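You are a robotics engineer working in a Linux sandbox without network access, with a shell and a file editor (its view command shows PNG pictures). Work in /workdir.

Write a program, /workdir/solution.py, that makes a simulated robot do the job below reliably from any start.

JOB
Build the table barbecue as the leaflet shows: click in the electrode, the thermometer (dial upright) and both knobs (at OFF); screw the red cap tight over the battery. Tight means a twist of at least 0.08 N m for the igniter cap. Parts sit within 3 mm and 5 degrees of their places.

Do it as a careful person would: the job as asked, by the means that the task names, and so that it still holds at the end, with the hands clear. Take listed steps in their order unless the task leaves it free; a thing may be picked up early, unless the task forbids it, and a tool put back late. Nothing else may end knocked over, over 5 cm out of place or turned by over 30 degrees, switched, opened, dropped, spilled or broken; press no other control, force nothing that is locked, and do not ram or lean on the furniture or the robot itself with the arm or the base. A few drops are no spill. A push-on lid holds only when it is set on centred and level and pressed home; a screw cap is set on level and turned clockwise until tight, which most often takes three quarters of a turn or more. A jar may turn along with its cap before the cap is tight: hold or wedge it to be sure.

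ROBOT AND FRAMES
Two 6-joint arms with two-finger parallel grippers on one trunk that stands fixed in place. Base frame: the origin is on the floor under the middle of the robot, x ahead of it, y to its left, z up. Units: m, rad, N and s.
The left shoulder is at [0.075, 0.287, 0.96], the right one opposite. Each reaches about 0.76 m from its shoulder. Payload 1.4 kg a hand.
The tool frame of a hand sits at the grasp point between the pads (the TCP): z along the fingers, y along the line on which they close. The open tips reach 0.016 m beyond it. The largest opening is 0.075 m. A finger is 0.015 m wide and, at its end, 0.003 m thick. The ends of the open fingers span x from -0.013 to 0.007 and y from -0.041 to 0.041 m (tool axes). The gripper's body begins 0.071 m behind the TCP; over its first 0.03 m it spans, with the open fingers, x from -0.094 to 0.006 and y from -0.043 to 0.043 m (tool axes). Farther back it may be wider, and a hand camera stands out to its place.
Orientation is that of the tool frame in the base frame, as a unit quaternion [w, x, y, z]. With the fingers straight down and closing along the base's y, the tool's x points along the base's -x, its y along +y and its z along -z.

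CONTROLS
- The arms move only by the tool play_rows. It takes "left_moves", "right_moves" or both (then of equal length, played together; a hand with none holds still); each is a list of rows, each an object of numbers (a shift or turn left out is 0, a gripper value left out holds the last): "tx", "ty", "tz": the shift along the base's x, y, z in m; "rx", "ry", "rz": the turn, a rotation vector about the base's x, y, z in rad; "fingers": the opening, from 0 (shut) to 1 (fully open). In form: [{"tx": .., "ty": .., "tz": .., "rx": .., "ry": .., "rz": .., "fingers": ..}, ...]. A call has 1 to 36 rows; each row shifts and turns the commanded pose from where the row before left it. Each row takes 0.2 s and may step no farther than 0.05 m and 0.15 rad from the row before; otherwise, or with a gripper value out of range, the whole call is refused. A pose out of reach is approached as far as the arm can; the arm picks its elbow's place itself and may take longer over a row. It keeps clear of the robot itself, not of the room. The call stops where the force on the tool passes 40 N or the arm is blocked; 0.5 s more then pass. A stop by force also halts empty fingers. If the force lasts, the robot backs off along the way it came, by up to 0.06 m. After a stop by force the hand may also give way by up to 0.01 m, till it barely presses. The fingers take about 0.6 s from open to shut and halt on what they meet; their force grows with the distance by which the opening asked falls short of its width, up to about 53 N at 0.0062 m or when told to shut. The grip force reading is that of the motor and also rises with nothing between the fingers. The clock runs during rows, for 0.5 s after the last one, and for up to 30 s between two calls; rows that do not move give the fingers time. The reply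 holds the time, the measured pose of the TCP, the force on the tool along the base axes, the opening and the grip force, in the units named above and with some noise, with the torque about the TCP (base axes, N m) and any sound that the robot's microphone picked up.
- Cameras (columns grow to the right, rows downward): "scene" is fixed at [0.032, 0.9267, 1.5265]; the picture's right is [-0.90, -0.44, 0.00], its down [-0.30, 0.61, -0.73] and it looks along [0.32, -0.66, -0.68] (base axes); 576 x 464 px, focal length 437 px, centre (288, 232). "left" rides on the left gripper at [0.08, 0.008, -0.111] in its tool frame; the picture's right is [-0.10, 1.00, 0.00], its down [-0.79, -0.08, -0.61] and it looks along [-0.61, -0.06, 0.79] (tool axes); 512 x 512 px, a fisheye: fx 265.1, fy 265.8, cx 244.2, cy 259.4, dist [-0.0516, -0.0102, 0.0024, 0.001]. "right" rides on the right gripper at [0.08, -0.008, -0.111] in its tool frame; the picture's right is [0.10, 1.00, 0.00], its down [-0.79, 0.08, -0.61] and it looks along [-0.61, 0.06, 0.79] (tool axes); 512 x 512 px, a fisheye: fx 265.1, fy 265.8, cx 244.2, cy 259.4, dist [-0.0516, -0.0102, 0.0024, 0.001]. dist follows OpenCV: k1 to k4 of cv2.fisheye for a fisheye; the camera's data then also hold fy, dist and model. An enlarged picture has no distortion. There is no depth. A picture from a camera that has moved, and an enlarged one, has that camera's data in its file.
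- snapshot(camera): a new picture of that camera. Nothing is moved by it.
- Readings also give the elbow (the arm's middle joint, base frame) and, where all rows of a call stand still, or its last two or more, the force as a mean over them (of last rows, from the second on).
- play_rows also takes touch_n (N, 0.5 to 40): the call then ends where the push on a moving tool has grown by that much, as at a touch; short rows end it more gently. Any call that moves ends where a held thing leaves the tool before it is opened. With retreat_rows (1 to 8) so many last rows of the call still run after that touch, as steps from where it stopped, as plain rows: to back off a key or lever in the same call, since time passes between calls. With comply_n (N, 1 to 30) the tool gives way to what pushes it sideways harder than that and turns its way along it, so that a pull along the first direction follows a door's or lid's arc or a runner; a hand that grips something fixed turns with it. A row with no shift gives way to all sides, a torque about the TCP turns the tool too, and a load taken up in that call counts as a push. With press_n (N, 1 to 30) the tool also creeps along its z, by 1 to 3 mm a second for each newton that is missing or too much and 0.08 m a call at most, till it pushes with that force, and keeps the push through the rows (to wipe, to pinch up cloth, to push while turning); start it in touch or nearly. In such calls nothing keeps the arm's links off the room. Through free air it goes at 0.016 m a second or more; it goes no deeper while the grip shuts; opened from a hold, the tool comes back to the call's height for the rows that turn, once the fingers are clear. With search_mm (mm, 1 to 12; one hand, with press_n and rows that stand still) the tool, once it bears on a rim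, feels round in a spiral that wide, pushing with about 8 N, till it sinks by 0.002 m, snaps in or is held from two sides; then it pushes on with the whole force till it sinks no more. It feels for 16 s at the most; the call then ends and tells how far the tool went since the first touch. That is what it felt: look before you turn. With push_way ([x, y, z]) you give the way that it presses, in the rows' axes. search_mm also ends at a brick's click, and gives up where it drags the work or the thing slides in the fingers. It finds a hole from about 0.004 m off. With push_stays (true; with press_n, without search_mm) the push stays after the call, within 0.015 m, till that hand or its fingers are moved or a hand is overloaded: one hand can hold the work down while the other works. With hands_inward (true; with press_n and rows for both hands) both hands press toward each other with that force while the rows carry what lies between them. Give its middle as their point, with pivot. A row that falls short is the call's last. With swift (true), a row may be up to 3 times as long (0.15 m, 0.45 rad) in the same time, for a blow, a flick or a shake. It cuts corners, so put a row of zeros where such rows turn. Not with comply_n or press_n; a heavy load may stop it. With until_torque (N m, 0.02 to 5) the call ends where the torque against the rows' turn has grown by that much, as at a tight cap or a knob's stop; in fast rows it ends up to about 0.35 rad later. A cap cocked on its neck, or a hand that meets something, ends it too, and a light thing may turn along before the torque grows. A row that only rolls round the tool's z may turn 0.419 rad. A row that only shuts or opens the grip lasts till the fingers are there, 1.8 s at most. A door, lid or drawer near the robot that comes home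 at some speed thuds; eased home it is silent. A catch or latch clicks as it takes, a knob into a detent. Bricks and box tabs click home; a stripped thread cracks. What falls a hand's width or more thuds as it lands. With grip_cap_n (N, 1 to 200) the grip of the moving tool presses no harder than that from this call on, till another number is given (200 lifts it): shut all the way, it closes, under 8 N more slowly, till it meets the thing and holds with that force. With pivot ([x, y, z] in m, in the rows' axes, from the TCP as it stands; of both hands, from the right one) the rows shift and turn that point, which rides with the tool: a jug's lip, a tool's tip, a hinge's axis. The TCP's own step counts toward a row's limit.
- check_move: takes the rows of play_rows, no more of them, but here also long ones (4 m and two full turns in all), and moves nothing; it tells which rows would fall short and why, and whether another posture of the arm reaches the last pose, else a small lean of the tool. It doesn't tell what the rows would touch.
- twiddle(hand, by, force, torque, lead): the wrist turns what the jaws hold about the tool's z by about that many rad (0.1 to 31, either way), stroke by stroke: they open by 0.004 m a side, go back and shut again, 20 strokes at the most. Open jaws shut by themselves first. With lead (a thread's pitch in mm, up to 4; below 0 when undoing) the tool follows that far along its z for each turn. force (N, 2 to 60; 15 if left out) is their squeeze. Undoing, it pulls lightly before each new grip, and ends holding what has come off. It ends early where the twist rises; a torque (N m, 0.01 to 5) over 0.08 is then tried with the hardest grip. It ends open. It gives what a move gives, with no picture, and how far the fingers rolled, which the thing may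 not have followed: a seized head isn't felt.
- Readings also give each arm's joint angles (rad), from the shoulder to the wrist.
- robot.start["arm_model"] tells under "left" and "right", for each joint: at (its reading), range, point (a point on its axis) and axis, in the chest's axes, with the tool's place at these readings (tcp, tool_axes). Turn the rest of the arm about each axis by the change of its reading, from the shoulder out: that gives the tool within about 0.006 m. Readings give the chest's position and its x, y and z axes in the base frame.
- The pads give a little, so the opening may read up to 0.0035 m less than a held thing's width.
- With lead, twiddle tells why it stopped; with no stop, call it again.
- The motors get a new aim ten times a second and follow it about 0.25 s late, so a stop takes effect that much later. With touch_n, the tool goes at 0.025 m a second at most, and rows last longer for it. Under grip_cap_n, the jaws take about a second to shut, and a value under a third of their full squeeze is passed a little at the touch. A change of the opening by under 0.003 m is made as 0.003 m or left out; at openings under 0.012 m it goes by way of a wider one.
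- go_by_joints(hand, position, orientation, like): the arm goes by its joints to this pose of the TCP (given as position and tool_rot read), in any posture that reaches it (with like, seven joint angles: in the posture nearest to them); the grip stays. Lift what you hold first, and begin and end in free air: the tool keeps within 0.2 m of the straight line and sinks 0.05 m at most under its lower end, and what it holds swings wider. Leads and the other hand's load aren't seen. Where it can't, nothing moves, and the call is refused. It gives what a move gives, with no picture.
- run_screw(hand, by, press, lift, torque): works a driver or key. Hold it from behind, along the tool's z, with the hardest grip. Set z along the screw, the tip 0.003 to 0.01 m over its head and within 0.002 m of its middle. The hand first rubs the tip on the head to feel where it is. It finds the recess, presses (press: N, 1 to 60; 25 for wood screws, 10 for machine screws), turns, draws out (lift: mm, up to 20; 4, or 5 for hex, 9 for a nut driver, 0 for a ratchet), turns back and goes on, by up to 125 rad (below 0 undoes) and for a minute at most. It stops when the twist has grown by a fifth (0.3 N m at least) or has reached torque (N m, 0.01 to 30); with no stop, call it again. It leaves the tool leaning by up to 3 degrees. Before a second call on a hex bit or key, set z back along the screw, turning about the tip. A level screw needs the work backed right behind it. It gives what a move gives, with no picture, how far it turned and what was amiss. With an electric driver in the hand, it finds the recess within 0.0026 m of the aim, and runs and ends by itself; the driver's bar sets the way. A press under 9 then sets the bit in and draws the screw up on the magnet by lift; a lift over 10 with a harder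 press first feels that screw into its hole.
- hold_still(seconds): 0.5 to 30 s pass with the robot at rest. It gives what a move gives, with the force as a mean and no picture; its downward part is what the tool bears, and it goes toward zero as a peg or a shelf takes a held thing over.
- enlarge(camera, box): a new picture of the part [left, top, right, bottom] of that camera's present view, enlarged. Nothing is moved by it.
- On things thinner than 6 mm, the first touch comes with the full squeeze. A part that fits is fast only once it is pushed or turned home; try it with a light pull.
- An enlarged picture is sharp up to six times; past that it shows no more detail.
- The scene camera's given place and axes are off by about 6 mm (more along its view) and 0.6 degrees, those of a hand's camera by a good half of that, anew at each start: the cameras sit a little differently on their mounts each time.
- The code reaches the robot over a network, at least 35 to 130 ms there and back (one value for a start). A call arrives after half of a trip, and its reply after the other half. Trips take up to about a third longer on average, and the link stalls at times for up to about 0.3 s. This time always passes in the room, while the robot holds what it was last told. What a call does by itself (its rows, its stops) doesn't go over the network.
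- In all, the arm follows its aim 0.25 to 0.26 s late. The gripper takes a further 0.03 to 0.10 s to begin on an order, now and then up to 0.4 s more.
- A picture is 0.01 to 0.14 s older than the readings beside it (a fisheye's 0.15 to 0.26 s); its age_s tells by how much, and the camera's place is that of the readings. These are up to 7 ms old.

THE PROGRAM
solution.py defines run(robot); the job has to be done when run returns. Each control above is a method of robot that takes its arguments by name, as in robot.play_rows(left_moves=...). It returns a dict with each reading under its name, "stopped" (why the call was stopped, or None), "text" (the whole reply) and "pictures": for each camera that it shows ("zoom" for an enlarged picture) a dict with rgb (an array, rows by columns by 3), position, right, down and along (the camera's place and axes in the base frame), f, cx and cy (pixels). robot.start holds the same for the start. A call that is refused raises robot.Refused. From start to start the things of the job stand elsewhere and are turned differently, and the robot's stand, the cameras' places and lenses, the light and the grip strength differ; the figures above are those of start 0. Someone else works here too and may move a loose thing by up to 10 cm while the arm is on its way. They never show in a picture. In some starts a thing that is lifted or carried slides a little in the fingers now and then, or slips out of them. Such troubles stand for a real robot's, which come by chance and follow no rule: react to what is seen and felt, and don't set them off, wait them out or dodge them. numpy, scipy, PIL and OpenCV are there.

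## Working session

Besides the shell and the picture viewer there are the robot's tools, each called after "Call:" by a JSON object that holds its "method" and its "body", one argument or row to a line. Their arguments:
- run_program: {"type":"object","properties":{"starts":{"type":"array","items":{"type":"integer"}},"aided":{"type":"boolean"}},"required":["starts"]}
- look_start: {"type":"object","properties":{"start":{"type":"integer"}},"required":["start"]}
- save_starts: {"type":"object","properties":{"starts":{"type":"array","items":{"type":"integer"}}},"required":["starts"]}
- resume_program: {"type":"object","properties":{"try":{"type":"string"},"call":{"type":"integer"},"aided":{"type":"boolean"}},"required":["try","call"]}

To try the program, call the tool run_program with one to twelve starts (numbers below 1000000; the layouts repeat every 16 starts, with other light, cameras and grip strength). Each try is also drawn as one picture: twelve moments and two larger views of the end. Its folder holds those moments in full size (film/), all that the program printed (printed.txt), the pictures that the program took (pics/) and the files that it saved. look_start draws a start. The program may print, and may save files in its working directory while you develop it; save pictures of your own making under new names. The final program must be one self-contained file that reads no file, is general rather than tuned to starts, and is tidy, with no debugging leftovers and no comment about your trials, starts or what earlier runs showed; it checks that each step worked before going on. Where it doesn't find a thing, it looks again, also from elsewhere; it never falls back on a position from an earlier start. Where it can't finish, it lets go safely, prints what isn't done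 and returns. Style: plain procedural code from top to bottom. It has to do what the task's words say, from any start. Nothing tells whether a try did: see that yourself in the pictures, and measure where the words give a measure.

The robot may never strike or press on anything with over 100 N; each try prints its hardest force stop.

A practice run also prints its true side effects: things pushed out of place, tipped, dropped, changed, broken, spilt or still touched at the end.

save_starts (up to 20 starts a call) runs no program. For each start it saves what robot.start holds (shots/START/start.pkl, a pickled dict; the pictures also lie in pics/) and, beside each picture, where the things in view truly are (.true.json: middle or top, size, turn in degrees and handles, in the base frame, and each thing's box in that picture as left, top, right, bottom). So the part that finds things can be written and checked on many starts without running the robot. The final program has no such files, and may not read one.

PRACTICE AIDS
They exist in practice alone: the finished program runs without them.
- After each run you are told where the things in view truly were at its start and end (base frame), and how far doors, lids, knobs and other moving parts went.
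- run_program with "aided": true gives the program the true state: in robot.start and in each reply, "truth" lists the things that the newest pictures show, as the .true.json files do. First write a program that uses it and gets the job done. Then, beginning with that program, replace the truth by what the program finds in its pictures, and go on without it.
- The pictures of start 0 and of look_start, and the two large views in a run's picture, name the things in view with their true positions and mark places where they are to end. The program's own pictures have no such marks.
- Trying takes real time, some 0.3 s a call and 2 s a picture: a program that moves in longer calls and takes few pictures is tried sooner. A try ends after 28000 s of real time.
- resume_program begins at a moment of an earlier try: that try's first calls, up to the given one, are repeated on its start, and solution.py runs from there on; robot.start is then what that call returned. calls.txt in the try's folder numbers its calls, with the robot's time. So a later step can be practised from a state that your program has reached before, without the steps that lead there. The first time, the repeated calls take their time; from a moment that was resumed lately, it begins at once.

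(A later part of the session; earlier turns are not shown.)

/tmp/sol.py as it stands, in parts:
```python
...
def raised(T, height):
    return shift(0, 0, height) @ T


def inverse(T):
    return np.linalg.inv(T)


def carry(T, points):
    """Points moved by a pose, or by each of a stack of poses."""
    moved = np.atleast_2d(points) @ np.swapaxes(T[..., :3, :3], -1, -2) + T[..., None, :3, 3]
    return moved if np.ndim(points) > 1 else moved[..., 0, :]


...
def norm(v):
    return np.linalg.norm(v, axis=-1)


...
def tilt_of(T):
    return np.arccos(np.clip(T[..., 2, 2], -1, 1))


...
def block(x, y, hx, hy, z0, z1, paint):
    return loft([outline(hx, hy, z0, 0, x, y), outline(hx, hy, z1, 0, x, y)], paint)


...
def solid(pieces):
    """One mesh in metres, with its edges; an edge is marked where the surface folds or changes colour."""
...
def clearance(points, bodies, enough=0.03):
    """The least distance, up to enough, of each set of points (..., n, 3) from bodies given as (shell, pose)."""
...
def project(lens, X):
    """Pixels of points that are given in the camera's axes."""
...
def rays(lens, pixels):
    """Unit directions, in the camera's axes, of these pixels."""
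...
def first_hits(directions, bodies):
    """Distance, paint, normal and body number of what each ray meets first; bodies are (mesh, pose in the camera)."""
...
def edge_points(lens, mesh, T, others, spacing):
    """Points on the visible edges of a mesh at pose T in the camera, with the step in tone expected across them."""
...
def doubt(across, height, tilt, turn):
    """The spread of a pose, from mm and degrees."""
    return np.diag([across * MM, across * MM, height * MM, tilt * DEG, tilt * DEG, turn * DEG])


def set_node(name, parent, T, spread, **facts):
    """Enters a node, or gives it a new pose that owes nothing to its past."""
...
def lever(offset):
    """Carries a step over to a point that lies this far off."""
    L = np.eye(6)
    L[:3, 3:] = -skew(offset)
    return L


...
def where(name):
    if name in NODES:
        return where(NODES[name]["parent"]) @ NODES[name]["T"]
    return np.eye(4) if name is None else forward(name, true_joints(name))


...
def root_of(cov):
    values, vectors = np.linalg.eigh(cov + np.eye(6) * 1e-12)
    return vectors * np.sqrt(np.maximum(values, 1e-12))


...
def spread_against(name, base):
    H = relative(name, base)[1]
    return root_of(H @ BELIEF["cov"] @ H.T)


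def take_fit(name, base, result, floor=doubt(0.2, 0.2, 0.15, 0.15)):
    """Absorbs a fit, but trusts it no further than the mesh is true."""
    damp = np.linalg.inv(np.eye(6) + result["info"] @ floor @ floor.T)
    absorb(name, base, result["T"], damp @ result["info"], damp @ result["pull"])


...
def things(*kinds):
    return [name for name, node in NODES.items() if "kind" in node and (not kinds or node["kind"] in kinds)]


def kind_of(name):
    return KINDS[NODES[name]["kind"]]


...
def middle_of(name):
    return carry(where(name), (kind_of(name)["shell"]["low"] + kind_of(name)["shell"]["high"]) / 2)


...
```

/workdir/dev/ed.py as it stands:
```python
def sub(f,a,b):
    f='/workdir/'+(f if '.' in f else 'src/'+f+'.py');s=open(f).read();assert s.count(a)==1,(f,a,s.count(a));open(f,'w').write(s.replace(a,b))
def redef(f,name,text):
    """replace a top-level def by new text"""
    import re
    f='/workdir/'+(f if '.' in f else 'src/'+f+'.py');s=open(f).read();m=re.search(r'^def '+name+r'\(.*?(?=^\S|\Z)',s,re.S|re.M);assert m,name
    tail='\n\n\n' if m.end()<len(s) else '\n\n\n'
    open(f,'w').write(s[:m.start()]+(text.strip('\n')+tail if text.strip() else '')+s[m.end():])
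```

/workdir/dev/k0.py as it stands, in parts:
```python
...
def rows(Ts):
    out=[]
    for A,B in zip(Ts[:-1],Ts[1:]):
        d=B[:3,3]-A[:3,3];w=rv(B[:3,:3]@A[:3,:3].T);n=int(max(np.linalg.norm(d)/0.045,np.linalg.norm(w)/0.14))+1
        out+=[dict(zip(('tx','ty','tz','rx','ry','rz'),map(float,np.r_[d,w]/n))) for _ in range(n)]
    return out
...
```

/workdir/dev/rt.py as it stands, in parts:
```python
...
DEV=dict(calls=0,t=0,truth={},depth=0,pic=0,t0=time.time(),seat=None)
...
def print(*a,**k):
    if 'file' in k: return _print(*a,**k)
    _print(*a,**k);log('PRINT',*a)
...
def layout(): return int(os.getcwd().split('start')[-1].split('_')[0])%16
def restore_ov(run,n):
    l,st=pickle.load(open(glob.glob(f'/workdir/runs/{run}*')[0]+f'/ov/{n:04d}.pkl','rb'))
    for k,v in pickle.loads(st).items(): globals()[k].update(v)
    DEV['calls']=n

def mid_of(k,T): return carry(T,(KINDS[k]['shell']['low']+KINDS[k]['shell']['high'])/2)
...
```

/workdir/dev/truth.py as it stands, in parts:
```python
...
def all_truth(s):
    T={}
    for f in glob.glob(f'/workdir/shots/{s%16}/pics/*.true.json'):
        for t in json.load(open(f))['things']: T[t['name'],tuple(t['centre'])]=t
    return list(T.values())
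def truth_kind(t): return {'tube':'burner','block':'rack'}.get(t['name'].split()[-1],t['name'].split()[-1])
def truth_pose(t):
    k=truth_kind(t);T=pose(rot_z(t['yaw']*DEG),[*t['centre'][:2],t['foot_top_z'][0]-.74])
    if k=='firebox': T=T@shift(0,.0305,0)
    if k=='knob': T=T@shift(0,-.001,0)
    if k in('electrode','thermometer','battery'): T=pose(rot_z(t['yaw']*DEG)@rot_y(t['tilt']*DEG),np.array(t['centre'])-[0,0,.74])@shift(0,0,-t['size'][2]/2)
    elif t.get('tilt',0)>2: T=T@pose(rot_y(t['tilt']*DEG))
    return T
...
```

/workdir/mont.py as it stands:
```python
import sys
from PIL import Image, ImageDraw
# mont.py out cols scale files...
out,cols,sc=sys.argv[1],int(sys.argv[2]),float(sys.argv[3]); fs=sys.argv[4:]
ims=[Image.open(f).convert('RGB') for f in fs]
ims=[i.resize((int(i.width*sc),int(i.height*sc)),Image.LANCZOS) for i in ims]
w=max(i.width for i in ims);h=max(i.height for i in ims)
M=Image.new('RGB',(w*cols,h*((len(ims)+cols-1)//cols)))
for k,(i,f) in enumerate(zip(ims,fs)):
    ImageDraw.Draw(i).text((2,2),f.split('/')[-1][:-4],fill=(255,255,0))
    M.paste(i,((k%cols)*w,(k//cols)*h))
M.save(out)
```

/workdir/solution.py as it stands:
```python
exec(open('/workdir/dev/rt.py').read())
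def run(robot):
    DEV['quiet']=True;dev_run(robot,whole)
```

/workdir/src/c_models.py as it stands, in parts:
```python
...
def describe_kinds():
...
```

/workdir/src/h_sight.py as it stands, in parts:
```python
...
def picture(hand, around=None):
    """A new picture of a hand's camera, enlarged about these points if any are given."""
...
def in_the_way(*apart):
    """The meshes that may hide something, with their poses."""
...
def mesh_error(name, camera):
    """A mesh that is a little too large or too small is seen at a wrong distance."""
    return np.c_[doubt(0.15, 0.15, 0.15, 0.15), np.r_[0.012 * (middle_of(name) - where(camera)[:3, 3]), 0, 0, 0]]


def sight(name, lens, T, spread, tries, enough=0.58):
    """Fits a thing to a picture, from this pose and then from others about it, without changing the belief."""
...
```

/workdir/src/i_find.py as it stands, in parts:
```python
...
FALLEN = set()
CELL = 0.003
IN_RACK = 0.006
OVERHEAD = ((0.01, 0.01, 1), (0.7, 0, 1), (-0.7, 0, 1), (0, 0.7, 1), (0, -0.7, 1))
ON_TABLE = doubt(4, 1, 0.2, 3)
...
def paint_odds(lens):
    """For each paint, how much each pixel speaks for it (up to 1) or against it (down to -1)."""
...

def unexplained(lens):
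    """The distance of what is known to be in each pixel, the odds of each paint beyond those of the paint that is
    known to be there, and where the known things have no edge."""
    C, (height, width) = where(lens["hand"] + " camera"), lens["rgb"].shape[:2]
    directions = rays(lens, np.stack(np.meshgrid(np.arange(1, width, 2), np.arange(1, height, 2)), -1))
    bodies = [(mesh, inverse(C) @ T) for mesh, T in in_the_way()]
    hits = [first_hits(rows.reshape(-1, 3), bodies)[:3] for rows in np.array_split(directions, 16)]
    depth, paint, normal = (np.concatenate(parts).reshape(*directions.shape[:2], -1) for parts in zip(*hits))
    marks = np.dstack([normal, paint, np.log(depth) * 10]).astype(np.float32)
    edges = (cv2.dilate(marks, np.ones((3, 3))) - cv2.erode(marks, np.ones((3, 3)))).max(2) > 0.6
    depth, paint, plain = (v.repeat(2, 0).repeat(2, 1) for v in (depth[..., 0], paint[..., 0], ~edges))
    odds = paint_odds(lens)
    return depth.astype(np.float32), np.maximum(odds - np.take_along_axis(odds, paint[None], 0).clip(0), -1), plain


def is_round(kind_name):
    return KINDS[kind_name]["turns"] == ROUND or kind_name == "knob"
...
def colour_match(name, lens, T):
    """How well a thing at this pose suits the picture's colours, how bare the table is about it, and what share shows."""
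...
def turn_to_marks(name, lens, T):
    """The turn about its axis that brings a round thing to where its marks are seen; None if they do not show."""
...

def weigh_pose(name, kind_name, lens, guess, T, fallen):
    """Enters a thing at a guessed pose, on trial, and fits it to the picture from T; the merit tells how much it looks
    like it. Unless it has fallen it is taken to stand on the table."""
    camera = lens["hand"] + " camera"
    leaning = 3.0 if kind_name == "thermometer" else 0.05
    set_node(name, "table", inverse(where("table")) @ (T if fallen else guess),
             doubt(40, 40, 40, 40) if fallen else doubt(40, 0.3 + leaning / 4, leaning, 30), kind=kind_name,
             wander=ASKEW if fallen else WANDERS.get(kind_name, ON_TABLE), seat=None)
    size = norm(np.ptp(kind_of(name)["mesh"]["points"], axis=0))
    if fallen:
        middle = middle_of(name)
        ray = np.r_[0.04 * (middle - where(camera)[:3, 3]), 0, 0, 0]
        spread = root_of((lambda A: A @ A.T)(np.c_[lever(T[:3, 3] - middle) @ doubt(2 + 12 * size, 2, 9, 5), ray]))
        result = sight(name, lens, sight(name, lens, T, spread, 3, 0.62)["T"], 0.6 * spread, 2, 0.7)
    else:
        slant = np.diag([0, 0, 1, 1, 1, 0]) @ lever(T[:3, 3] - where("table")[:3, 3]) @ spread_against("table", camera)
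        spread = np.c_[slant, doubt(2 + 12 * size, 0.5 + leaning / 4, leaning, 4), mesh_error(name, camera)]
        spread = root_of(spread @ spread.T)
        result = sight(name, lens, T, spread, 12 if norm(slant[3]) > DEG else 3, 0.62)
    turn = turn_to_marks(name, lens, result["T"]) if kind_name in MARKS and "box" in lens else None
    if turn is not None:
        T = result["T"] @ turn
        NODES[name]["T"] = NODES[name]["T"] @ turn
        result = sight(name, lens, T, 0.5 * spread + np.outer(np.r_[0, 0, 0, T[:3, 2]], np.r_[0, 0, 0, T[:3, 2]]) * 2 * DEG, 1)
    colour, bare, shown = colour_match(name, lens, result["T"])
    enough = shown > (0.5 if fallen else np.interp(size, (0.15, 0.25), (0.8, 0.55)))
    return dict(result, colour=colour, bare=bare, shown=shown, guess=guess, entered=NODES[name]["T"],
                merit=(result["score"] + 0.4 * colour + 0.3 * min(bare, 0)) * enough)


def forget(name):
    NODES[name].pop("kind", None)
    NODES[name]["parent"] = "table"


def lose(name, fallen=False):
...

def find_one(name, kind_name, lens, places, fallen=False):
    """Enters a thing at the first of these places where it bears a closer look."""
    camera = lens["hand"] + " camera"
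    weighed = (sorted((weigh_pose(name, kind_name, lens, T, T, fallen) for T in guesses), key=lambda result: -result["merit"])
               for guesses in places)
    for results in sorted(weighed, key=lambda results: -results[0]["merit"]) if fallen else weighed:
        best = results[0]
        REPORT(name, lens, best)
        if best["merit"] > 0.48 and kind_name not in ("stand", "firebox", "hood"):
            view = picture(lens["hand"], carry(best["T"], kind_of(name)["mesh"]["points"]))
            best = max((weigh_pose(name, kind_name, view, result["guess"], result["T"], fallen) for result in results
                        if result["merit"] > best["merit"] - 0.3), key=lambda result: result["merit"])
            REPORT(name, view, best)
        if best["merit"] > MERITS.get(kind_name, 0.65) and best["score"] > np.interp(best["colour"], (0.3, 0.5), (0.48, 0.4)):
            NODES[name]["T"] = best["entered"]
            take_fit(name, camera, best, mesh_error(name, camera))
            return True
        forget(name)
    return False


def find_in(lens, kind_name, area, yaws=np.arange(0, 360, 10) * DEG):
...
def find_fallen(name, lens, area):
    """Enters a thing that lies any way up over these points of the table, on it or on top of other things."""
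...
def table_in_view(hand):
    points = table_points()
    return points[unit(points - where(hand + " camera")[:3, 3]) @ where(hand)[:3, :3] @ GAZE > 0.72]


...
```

```bash
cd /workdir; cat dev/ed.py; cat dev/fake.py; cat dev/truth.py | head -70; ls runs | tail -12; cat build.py
```

```text
def sub(f,a,b):
    f='/workdir/'+(f if '.' in f else 'src/'+f+'.py');s=open(f).read();assert s.count(a)==1,(f,a,s.count(a));open(f,'w').write(s.replace(a,b))
def redef(f,name,text):
    """replace a top-level def by new text"""
    import re
    f='/workdir/'+(f if '.' in f else 'src/'+f+'.py');s=open(f).read();m=re.search(r'^def '+name+r'\(.*?(?=^\S|\Z)',s,re.S|re.M);assert m,name
    tail='\n\n\n' if m.end()<len(s) else '\n\n\n'
    open(f,'w').write(s[:m.start()]+(text.strip('\n')+tail if text.strip() else '')+s[m.end():])
# kinematic stand-in for the robot: checks plans and routes offline
import os,sys;os.environ['OPENBLAS_NUM_THREADS']='1'
os.makedirs('/tmp/fake'+sys.argv[1],exist_ok=True)
exec(open('/workdir/dev/rt.py').read())
class Fake:
    Refused=Exception
    def __init__(s,st): s.start=st;s.t=0;s.T={h:pose(Rotation.from_quat(st[h+'_tool_rot'],scalar_first=True).as_matrix(),st[h+'_position']) for h in HANDS};s.g={h:.075 for h in HANDS};s.low=(1,'')
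    def play_rows(s,left_moves=(),right_moves=(),**o):
        stop=None
        for h,rows in zip(HANDS,(left_moves,right_moves)):
            for r in rows:
                st=np.array([r.get(k,0) for k in('tx','ty','tz','rx','ry','rz')]);assert norm(st[:3])<=.05 and norm(st[3:])<=.15
                s.T[h]=nudge(s.T[h],st);s.t+=.2
                if 'fingers' in r: s.g[h]=r['fingers']*.075 or DEV['width']
                if joint_room(joints_for(h,s.T[h]))<0: print('LIMIT',h,np.round(joint_room(joints_for(h,s.T[h]))*1000),[f.name for f in traceback.extract_stack() if 'src' in f.filename][-6:-2])
        rep=dict(stopped=stop,time_s=s.t,heard='snap' if 'press_n' in o else None)
        for h in HANDS:
            rep.update({h+'_position':s.T[h][:3,3],h+'_tool_rot':Rotation.from_matrix(s.T[h][:3,:3]).as_quat(scalar_first=True),h+'_joint angles':np.insert(joints_for(h,s.T[h]),2,0),h+'_finger_gap':s.g[h],h+'_force':[0,0,0],h+'_wrist_torque':[0,0,0],h+'_gripper_force':0})
        return rep
FRICTION[:]=1e-9;BACKLASH[:]=0
def picture(h,around=None): return dict(hand=h)
def observe(*a,**k): return True
def save(t): pass
def tell(*a): pass
_take=take
def take(n,p): DEV['width']=p['width'];DEV['w']+=p['hand'][0];_take(n,p)
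def fake_start(s):
    os.chdir('/tmp/fake'+sys.argv[1]);open('log.txt','w');st=pickle.load(open(f'/workdir/shots/{s}/start.pkl','rb'));RIG['robot']=Proxy(Fake(st));NODES.clear();BELIEF['cov']=np.zeros((0,0));begin_belief(st);enter_truth(all_truth(s),s)
def look_about(h): return {}
def scan(h): pass
def take_bearings(l): return True
def share_in_view(*a): return 1
def find_marks(n,h): return True
def screw_tight(n,s): pass
_grasp=grasp
def grasp(n,p): DEV['width']=p['width'];DEV['w']+='.';_grasp(n,p)
def look_at(*a): return True
def seat_miss(*a): return 0
_lower=lower
def lower(h,aim,*a,**k):
    n=load_of(h)
    if n and DEV.get('floor') is not None: aim=raised(aim,max(0,DEV['floor']-(aim@NODES[n]['T'])[2,3]))
    _lower(h,aim,*a,**k)
_sd=set_down
def set_down(n,h,s): DEV['floor']=(where(h)@s)[2,3];_sd(n,h,s)
_pi=feed_in
def feed_in(n,r): DEV['floor']=(where(host_of(n))@r)[2,3];_pi(n,r)
def check_ends(*a): pass
_fp=fit_part
def fit_part(n,s):
    DEV['w']+=' '+n[:3]+':';t=time.time();_fp(n,s)
    if time.time()-t>20: DEV['w']+=f'({time.time()-t:.0f}s)'
if __name__=='__main__':
    describe_kinds();only=[a for a in sys.argv[1:] if not a.isdigit()]
    for s in [int(a) for a in sys.argv[1:] if a.isdigit()]:
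        fake_start(s);DEV['w']='';t=time.time()
        for k in KINDS.values():
            if 'shunned' in k: k['shunned']*=0
        for k in SEATS:
            for n,seat in zip(things(k),SEATS[k]['seats']):
                if only and k not in only and list(SEATS).index(k)<max(map(list(SEATS).index,only)): set_node(n,host_of(n),seat,SEATED,seat=seat)
                elif only and k not in only: NODES[n]['seat']=seat
        _assemble();clear_hands()
        print(s,DEV['w'],[k for k,_ in open_seats()],f"robot {DEV['t']:.0f}s real {time.time()-t:.0f}",flush=True)
ROOM={0:(.716,.203),1:(.766,.253),2:(.766,.253),3:(.766,.203),4:(.766,.203),5:(.716,.103),6:(.616,.253),7:(.716,.203),8:(.766,.203),9:(.666,.203),10:(.716,.203),11:(.716,.253),12:(.666,.253),13:(.716,.153),14:(.716,.253),15:(.716,.203)}
STAND={0:(.232,.028),1:(.257,.013),2:(.28,.02),3:(.243,-.015),4:(.261,-.03),5:(.22,.003),6:(.209,.008),7:(.287,-.02),8:(.25,.013),9:(.218,.02),10:(.222,-.018),11:(.241,.036),12:(.252,.002),13:(.248,-.026),14:(.233,.024),15:(.24,-.018)}
def all_truth(s):
    T={}
    for f in glob.glob(f'/workdir/shots/{s%16}/pics/*.true.json'):
        for t in json.load(open(f))['things']: T[t['name'],tuple(t['centre'])]=t
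    return list(T.values())
def truth_kind(t): return {'tube':'burner','block':'rack'}.get(t['name'].split()[-1],t['name'].split()[-1])
def truth_pose(t):
    k=truth_kind(t);T=pose(rot_z(t['yaw']*DEG),[*t['centre'][:2],t['foot_top_z'][0]-.74])
    if k=='firebox': T=T@shift(0,.0305,0)
    if k=='knob': T=T@shift(0,-.001,0)
    if k in('electrode','thermometer','battery'): T=pose(rot_z(t['yaw']*DEG)@rot_y(t['tilt']*DEG),np.array(t['centre'])-[0,0,.74])@shift(0,0,-t['size'][2]/2)
    elif t.get('tilt',0)>2: T=T@pose(rot_y(t['tilt']*DEG))
    return T
def enter_truth(tr,s,sd=1):
    RIG['surveyed']=True
    cnt={}
    for t in tr:
        k=truth_kind(t);cnt[k]=cnt.get(k,0)+1;n=k+(f' {cnt[k]}' if k in('burner','tent','grate','knob') else '')
        set_node(n,'table',truth_pose(t),doubt(sd,.1,.05,sd),kind=k,wander=WANDERS.get(k,ON_TABLE),seat=None)
        if k=='firebox': set_node('stand','table',shift(*ROOM[s%16],0)@shift(.0124,.0064,0),doubt(8,0,0,.5),kind='stand',wander=doubt(0,0,0,0))
039_start21
039_start22
039_start30
040_start32
040_start35
041_start33
041_start36
042_start38
042_start44
043_start48
043_start49
044_start49
import glob,re,sys
s='\n\n\n'.join(open(f).read().strip('\n') for f in sorted(glob.glob('/workdir/src/[a-z]_*.py')))+'\n'
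s=re.sub(r'^ *REPORT\w*\(.*\n','',s,flags=re.M)
open(sys.argv[1] if len(sys.argv)>1 else '/workdir/solution.py','w').write(s)
print(len(s.splitlines()),'lines; longest',max(map(len,s.splitlines())))
```

```bash
cd /workdir; cat > dev/t64.py <<'E'
# offline test of find_fallen on saved wide pictures
import os,sys;os.environ['OPENBLAS_NUM_THREADS']='1'
os.makedirs('/tmp/t64_start'+sys.argv[1].split('start')[1],exist_ok=True);os.chdir('/tmp/t64_start'+sys.argv[1].split('start')[1]);open('log.txt','w')
exec(open('/workdir/dev/rt.py').read());describe_kinds()
run,name=sys.argv[1],sys.argv[2].replace('_',' ')
for n in map(int,sys.argv[3:]):
    l,st=pickle.load(open(glob.glob(f'/workdir/runs/{run}*')[0]+f'/ov/{n:04d}.pkl','rb'));restore_ov(run,n);DEV['truth']=l['truth']
    for k in('odds','tones'): l.pop(k,None)
    if name in things(): forget(name)
    kind_name=name.split()[0]
    tr=[(t['centre'],t.get('tilt'),t['yaw']) for t in l['truth'] if truth_kind(t)==kind_name]
    print(n,l['hand'],'dist' in l,'truth',tr)
    globals()['picture']=lambda h,a=None: dict(l,box=0) if 0 else l
    pts=table_in_view(l['hand']);t=time.time()
    c=[np.array(c) for c,ti,_ in tr if ti and ti>3]
    if not c: continue
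    fb=next(raised(truth_pose(t_),.74) for t_ in all_truth(layout()) if truth_kind(t_)=='firebox')
    c=carry(where('firebox')@inverse(fb),c[0])
    pts=pts[norm((pts-c)[:,:2]+(.04,-.03))<.16]
    if not len(pts): print('not in view');continue
    res=[]
    def REPORT(nm,lens,r): 
        m=mid_of(kind_name,r['T']);res.append(r);print('   ',f"m {r['merit']:.2f} s {r['score']:.2f} c {r['colour']:.2f} b {r['bare']:.2f} v {r['shown']:.2f} off",(m-c)/MM,f"tilt {tilt_of(r['T'])/DEG:.0f}")
    find_fallen(name,l,pts);print('  found',name in things(),f'{time.time()-t:.1f}s')
    if res:
        B=inverse(where(l['hand']+' camera'));e=edge_points(l,KINDS[kind_name]['mesh'],B@res[-1 if name in things() else 0]['T'],[],2)
        im=cv2.resize(l['rgb'],None,fx=3,fy=3,interpolation=cv2.INTER_CUBIC);u=(e['pixel']*3).astype(int);im[u[:,1],u[:,0]]=(255,0,255)
        u=(project(l,carry(B,c))*3).astype(int).clip(200,1336);cv2.imwrite(f'/workdir/v/f{n}.png',im[u[1]-200:u[1]+200,u[0]-200:u[0]+200,::-1])
E
(python dev/t64.py 040_start35 cup 169 173 176 179 181 > /tmp/a.txt 2>&1 &  python dev/t64.py 041_start36 burner_2 263 268 271 273 286 295 299 > /tmp/b.txt 2>&1; wait); cat /tmp/a.txt /tmp/b.txt | cut -c1-200
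```

```text
169 left True truth [([0.365, 0.004, 0.76], 20, 124.0)]
    m 0.94 s 0.93 c 0.22 b -0.24 v 1.00 off [-88.1 -59.6   5.2] tilt 92
    m 0.94 s 0.93 c 0.22 b -0.24 v 1.00 off [-88.1 -59.5   5.8] tilt 92
  found True 6.6s
173 left True truth [([0.365, 0.004, 0.76], 20, 124.0)]
    m 0.00 s 0.90 c -0.26 b 0.28 v 0.08 off [ 84.  122.1   8.5] tilt 156
    m 0.00 s 0.48 c -0.17 b 0.50 v 0.26 off [ 53.   58.7 103.7] tilt 92
    m 0.00 s 0.73 c -0.05 b 0.04 v 0.08 off [120.3  63.8  51.7] tilt 127
    m -0.00 s 0.00 c -0.10 b 0.05 v 0.03 off [ 92.4  62.3 124.8] tilt 117
    m 0.00 s 0.36 c -0.31 b 0.04 v 0.21 off [97.1 69.  92.7] tilt 145
  found False 5.5s
176 left True truth [([0.365, 0.004, 0.76], 20, 124.0)]
    m 0.79 s 0.75 c 0.23 b -0.18 v 1.00 off [-73.7 -32.8  22.7] tilt 110
    m 0.79 s 0.75 c 0.24 b -0.18 v 1.00 off [-73.8 -32.9  22.7] tilt 110
  found True 8.4s
179 left True truth [([0.365, 0.004, 0.76], 20, 124.0)]
    m 0.00 s 0.92 c 0.23 b -0.26 v 0.32 off [12.  13.1 11.2] tilt 134
    m 0.00 s 0.62 c -0.27 b 0.60 v 0.39 off [ 66.6 -37.5  82. ] tilt 142
    m 0.00 s 0.93 c 0.23 b -0.18 v 0.26 off [14.9 40.6 52.1] tilt 128
    m 0.00 s 0.91 c 0.23 b -0.03 v 0.19 off [17.8 69.3 94.6] tilt 123
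    m 0.00 s 0.61 c 0.09 b 0.30 v 0.37 off [ 9.2 73.3 33.8] tilt 112
  found False 5.0s
181 left True truth [([0.365, 0.004, 0.76], 20, 124.0)]
    m 0.95 s 0.81 c 0.34 b 0.03 v 0.72 off [-36.8 151.8  75.3] tilt 62
    m 0.94 s 0.81 c 0.34 b 0.03 v 0.72 off [-37.1 151.5  74.8] tilt 62
  found True 7.7s
263 right True truth [([0.577, -0.203, 0.749], 104, 92.0), ([0.64, -0.262, 0.751], 0, 94.0)]
not in view
268 left True truth [([0.577, -0.203, 0.749], 104, 92.0), ([0.64, -0.262, 0.751], 0, 94.0)]
    m 0.92 s 0.65 c 0.76 b -0.14 v 0.99 off [ 20.3 -32.5 -23.7] tilt 40
    m 0.98 s 0.71 c 0.81 b -0.17 v 0.99 off [ 23.1 -38.4 -27.7] tilt 37
  found True 11.4s
271 left True truth [([0.577, -0.203, 0.749], 104, 92.0), ([0.64, -0.262, 0.751], 0, 94.0)]
    m 0.64 s 0.60 c 0.18 b -0.13 v 1.00 off [-7.1 27.8 25.3] tilt 59
    m 0.63 s 0.62 c 0.20 b -0.21 v 1.00 off [ 5.3 10.  10. ] tilt 59
    m 0.49 s 0.50 c -0.04 b 0.02 v 1.00 off [-70.1 107.1  90.3] tilt 92
Traceback (most recent call last):
  File "/workdir/dev/t64.py", line 24, in <module>
    find_fallen(name,l,pts);print('  found',name in things(),f'{time.time()-t:.1f}s')
    ~~~~~~~~~~~^^^^^^^^^^^^
  File "/workdir/src/i_find.py", line 315, in find_fallen
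    if find_one(name, kind_name, lens, places, True):
       ~~~~~~~~^^^^^^^^^^^^^^^^^^^^^^^^^^^^^^^^^^^^^
  File "/workdir/src/i_find.py", line 282, in find_one
    view = picture(lens["hand"], carry(best["T"], kind_of(name)["mesh"]["points"]))
                                                  ~~~~~~~^^^^^^
  File "/workdir/src/f_world.py", line 207, in kind_of
    return KINDS[NODES[name]["kind"]]
                 ~~~~~~~~~~~^^^^^^^^
KeyError: 'kind'
```

```bash
cd /workdir; python mont.py v/a.png 3 1 v/f169.png v/f176.png v/f181.png v/f179.png v/f268.png; python mont.py v/b.png 2 0.8 runs/040_start35/ov/0169.png runs/040_start35/ov/0176.png runs/040_start35/ov/0181.png runs/041_start36/ov/0268.png
```

```text
(no output)
```

View /workdir/v/a.png

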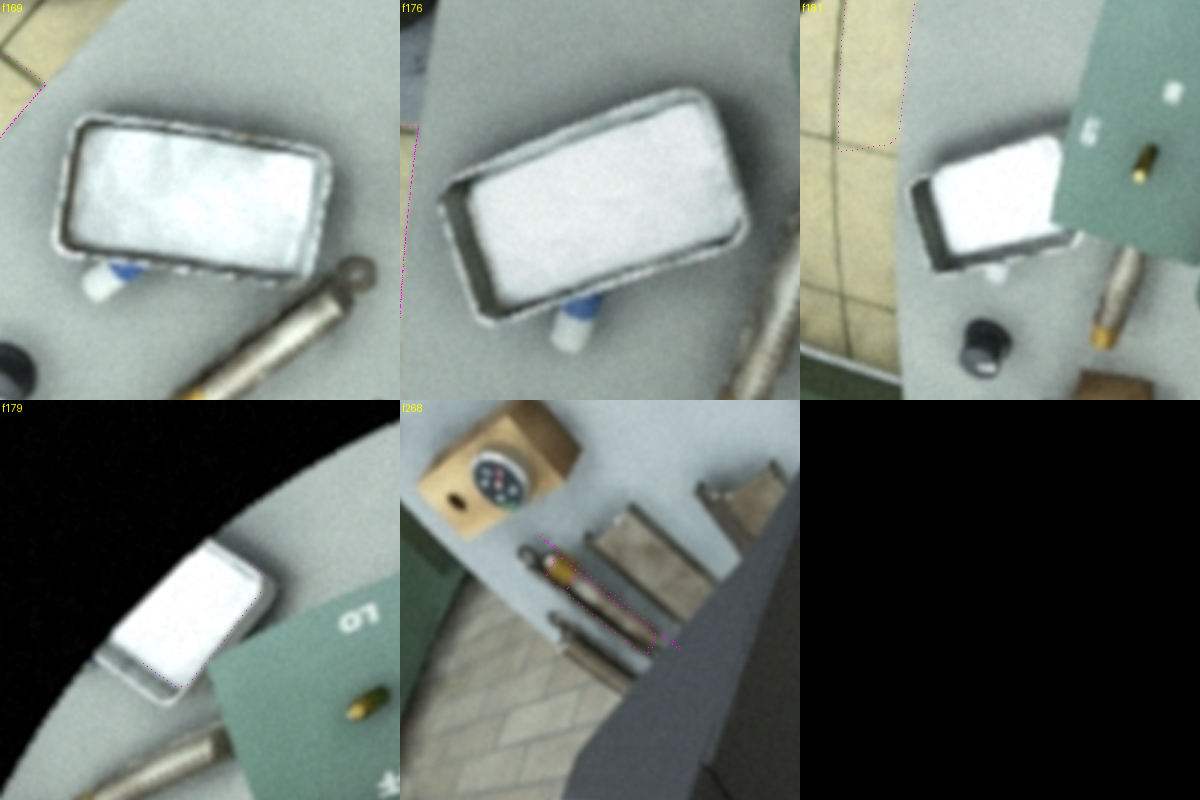

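View /workdir/v/b.png

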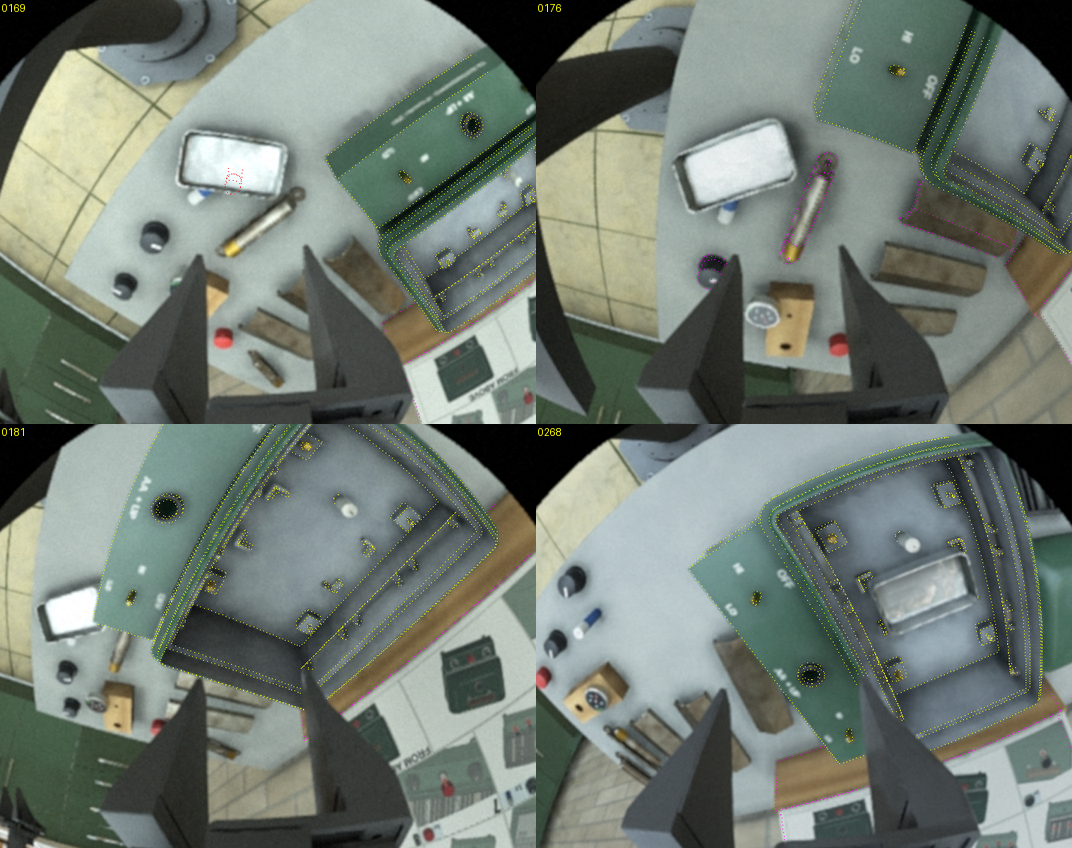

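```bash
cd /workdir; cat > /tmp/e.py <<'E'
exec(open('/workdir/dev/ed.py').read())
redef('i_find','unexplained','''
def unexplained(lens):
    """The distance of what is known to be in each pixel, the odds of each paint beyond those of the paint that is
    known to be there, and where the known things have no edge. Nothing is sought in front of the floor."""
    C, (height, width) = where(lens["hand"] + " camera"), lens["rgb"].shape[:2]
    directions = rays(lens, np.stack(np.meshgrid(np.arange(1, width, 2), np.arange(1, height, 2)), -1))
    bodies = [(mesh, inverse(C) @ T) for mesh, T in in_the_way() + [(TABLE_MESH, where("stand"))]]
    hits = [first_hits(rows.reshape(-1, 3), bodies)[:3] for rows in np.array_split(directions, 16)]
    depth, paint, normal = (np.concatenate(parts).reshape(*directions.shape[:2], -1) for parts in zip(*hits))
    marks = np.dstack([normal, paint, np.log(depth) * 10]).astype(np.float32)
    edges = (cv2.dilate(marks, np.ones((5, 5))) - cv2.erode(marks, np.ones((5, 5)))).max(2) > 0.8
    depth, paint, plain = (v.repeat(2, 0).repeat(2, 1) for v in (depth[..., 0], paint[..., 0], ~edges))
    odds = paint_odds(lens)
    odds = np.maximum(odds - np.take_along_axis(odds, paint[None], 0).clip(0), -1)
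    return depth.astype(np.float32), np.where(depth < 2, odds, odds.clip(max=0)), plain & (depth < 2)
''')
sub('i_find','CELL = 0.003\n','CELL = 0.003\nTABLE_MESH = solid([block(-218, -10, 278, 490, -20, 0, "table")])\n')
redef('i_find','weigh_pose','''
def weigh_pose(name, kind_name, lens, guess, T, fallen):
    """Enters a thing at a guessed pose, on trial, and fits it to the picture from T; the merit tells how much it looks
    like it. Unless it has fallen it is taken to stand on the table."""
    camera, points = lens["hand"] + " camera", KINDS[kind_name]["mesh"]["points"]
    leaning, size = 3.0 if kind_name == "thermometer" else 0.05, norm(np.ptp(points, axis=0))
    set_node(name, "table", inverse(where("table")) @ (T if fallen else guess),
             doubt(40, 40, 40, 40) if fallen else doubt(40, 0.3 + leaning / 4, leaning, 30), kind=kind_name,
             wander=ASKEW if fallen else WANDERS.get(kind_name, ON_TABLE), seat=None)
    if fallen:
        middle = middle_of(name)
        spread = np.c_[lever(T[:3, 3] - middle) @ doubt(2 + 12 * size, 2, 9, 5), 3 * mesh_error(name, camera)[:, 6]]
        spread = root_of(spread @ spread.T)
        result = sight(name, lens, sight(name, lens, T, spread, 3, 0.62)["T"], 0.6 * spread, 2, 0.7)
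    else:
        slant = np.diag([0, 0, 1, 1, 1, 0]) @ lever(T[:3, 3] - where("table")[:3, 3]) @ spread_against("table", camera)
        spread = np.c_[slant, doubt(2 + 12 * size, 0.5 + leaning / 4, leaning, 4), mesh_error(name, camera)]
        spread = root_of(spread @ spread.T)
        result = sight(name, lens, T, spread, 12 if norm(slant[3]) > DEG else 3, 0.62)
    turn = turn_to_marks(name, lens, result["T"]) if kind_name in MARKS and "box" in lens else None
    if turn is not None:
        T = result["T"] @ turn
        NODES[name]["T"] = NODES[name]["T"] @ turn
        result = sight(name, lens, T, 0.5 * spread + np.outer(np.r_[0, 0, 0, T[:3, 2]], np.r_[0, 0, 0, T[:3, 2]]) * 2 * DEG, 1)
    colour, bare, shown = colour_match(name, lens, result["T"])
    merit = result["score"] + 0.4 * colour + 0.3 * min(bare, 0)
    merit *= shown > (0.5 if fallen else np.interp(size, (0.15, 0.25), (0.8, 0.55)))
    rank = merit
    if fallen:
        bodies = [(kind_of(thing)["shell"], where(thing)) for thing in things() if thing != name] + [(SLAB, where("table"))]
        gap = clearance(carry(result["T"], points), bodies, 0.1)
        merit -= 10 * max(-gap - 0.005, gap - 0.015, 0)
        rank = merit + 0.3 * np.log(1 + result["count"] / 100)
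    return dict(result, colour=colour, bare=bare, shown=shown, guess=guess, entered=NODES[name]["T"], merit=merit, rank=rank)
''')
redef('i_find','find_one','''
def find_one(name, kind_name, lens, places, fallen=False):
    """Enters a thing at the first of these places where it bears a closer look."""
    camera = lens["hand"] + " camera"
    weighed = (sorted((weigh_pose(name, kind_name, lens, T, T, fallen) for T in guesses), key=lambda result: -result["rank"])
               for guesses in places)
    for results in sorted(weighed, key=lambda results: -results[0]["rank"]) if fallen else weighed:
        best = results[0]
        REPORT(name, lens, best)
        if best["merit"] > 0.48 and kind_name not in ("stand", "firebox", "hood"):
            view = picture(lens["hand"], carry(best["T"], KINDS[kind_name]["mesh"]["points"]))
            best = max((weigh_pose(name, kind_name, view, result["guess"], result["T"], fallen) for result in results
                        if result["rank"] > best["rank"] - 0.3), key=lambda result: result["rank"])
            REPORT(name, view, best)
        if best["merit"] > MERITS.get(kind_name, 0.65) and best["score"] > np.interp(best["colour"], (0.3, 0.5), (0.48, 0.4)):
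            NODES[name].update(kind=kind_name, T=best["entered"])
            take_fit(name, camera, best, mesh_error(name, camera))
            return True
        forget(name)
    return False
''')
E
python /tmp/e.py; sed -i 's/f"m {r\[.merit.\]:.2f} s/f"r {r[\x27rank\x27]:.2f} n {r[\x27count\x27]} m {r[\x27merit\x27]:.2f} s/' dev/t64.py
(python dev/t64.py 040_start35 cup 169 173 176 179 181 > /tmp/a.txt 2>&1 &  python dev/t64.py 041_start36 burner_2 268 271 273 286 295 299 > /tmp/b.txt 2>&1; wait); cat /tmp/a.txt /tmp/b.txt | cut -c1-200
```

```text
169 left True truth [([0.365, 0.004, 0.76], 20, 124.0)]
    r 1.06 n 118 m 0.83 s 0.86 c -0.06 b 0.29 v 0.96 off [-1.9 -0.2 -0.8] tilt 152
    r 1.06 n 118 m 0.83 s 0.86 c -0.06 b 0.28 v 0.96 off [-1.9 -0.2 -0.7] tilt 152
  found True 5.9s
173 left True truth [([0.365, 0.004, 0.76], 20, 124.0)]
    r 0.94 n 123 m 0.70 s 0.83 c -0.19 b 0.14 v 1.00 off [ 2.9 -4.4 -8.5] tilt 163
    r 0.94 n 123 m 0.70 s 0.83 c -0.19 b 0.16 v 1.00 off [ 2.7 -4.4 -8.3] tilt 164
  found True 4.6s
176 left True truth [([0.365, 0.004, 0.76], 20, 124.0)]
    r 1.12 n 121 m 0.88 s 0.85 c 0.07 b 0.20 v 1.00 off [-4.  -2.9 -2.2] tilt 159
    r 1.15 n 312 m 0.72 s 0.80 c 0.07 b 0.17 v 1.00 off [-2.4 -4.3 -8.3] tilt 31
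  found True 5.2s
179 left True truth [([0.365, 0.004, 0.76], 20, 124.0)]
    r 0.90 n 124 m 0.65 s 0.61 c 0.12 b 0.17 v 0.55 off [22.9 48.3 30.8] tilt 110
    r 0.84 n 123 m 0.60 s 0.62 c 0.13 b 0.16 v 0.58 off [22.7 42.8 23.2] tilt 110
  found True 5.2s
181 left True truth [([0.365, 0.004, 0.76], 20, 124.0)]
    r 1.11 n 148 m 0.83 s 0.80 c 0.15 b 0.02 v 0.64 off [16.2 21.  -0.3] tilt 22
    r 1.09 n 148 m 0.82 s 0.81 c 0.15 b 0.01 v 0.65 off [14.2 16.5 -4.1] tilt 19
  found True 7.3s
268 left True truth [([0.577, -0.203, 0.749], 104, 92.0), ([0.64, -0.262, 0.751], 0, 94.0)]
    r 1.02 n 117 m 0.79 s 0.73 c 0.47 b -0.09 v 0.94 off [ 13.3 -21.7 -14.9] tilt 124
    r 0.98 n 123 m 0.74 s 0.71 c 0.48 b -0.09 v 0.95 off [ 14.  -23.9 -16.6] tilt 125
  found True 10.8s
271 left True truth [([0.577, -0.203, 0.749], 104, 92.0), ([0.64, -0.262, 0.751], 0, 94.0)]
    r 1.01 n 155 m 0.73 s 0.63 c 0.34 b 0.01 v 1.00 off [-1.   6.8  6.2] tilt 64
    r 1.02 n 175 m 0.72 s 0.64 c 0.28 b -0.02 v 1.00 off [-2.2  8.9  9.6] tilt 56
  found True 9.6s
273 left True truth [([0.577, -0.203, 0.749], 104, 92.0), ([0.64, -0.262, 0.751], 0, 94.0)]
    r 0.85 n 88 m 0.66 s 0.56 c 0.74 b -0.31 v 0.70 off [ 64.7 -72.2  -1.7] tilt 57
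    r 0.70 n 47 m 0.58 s 0.68 c 0.78 b -0.39 v 0.69 off [ 25.9 -21.5  -9.6] tilt 97
    r 0.82 n 48 m 0.71 s 0.72 c 0.76 b -0.39 v 0.66 off [19.9 -8.4 -4.1] tilt 111
    r 0.64 n 45 m 0.53 s 0.75 c 0.68 b -0.40 v 0.76 off [ 32.8 -33.3 -19.6] tilt 109
    r 0.82 n 83 m 0.64 s 0.61 c 0.48 b -0.56 v 0.62 off [ 46.4 -47.2   7.3] tilt 131
    r 0.73 n 80 m 0.55 s 0.64 c 0.50 b -0.59 v 0.66 off [ 63.1 -81.1 -11.9] tilt 131
    r 0.76 n 68 m 0.60 s 0.54 c 0.43 b -0.34 v 1.00 off [ 4.6 78.9 49.1] tilt 77
    r 0.73 n 78 m 0.55 s 0.51 c 0.38 b -0.37 v 1.00 off [ 3.2 80.3 49.3] tilt 63
    r 0.72 n 88 m 0.53 s 0.63 c 0.69 b -0.60 v 0.52 off [20.  24.9 49.6] tilt 71
    r 0.92 n 71 m 0.76 s 0.67 c 0.75 b -0.70 v 0.57 off [ 38.5 -13.3  28.1] tilt 64
  found True 13.1s
286 right False truth [([0.577, -0.203, 0.749], 104, 92.0), ([0.638, -0.262, 0.751], 0, 96.0)]
    r 1.02 n 187 m 0.70 s 0.49 c 0.54 b 0.58 v 0.82 off [ 69.2 -61.8   2.5] tilt 2
    r 1.43 n 175 m 1.12 s 0.78 c 0.86 b 0.59 v 0.70 off [ 60.9 -62.6   3.4] tilt 1
  found True 7.7s
295 right True truth [([0.577, -0.203, 0.749], 104, 92.0), ([0.638, -0.262, 0.751], 0, 96.0)]
    r 1.17 n 222 m 0.82 s 0.61 c 0.74 b 0.69 v 1.00 off [  9.2   2.7 -11.9] tilt 105
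    r 1.17 n 222 m 0.82 s 0.62 c 0.74 b 0.69 v 1.00 off [  9.6   2.8 -12.3] tilt 105
  found True 10.0s
299 right True truth [([0.577, -0.203, 0.749], 104, 92.0), ([0.638, -0.262, 0.751], 0, 96.0)]
    r 1.07 n 181 m 0.76 s 0.53 c 0.60 b 0.44 v 1.00 off [ -8.7 -14.8   8.9] tilt 128
    r 1.08 n 183 m 0.77 s 0.53 c 0.59 b 0.44 v 1.00 off [ -8.8 -15.1   9.1] tilt 129
  found True 12.3s
```

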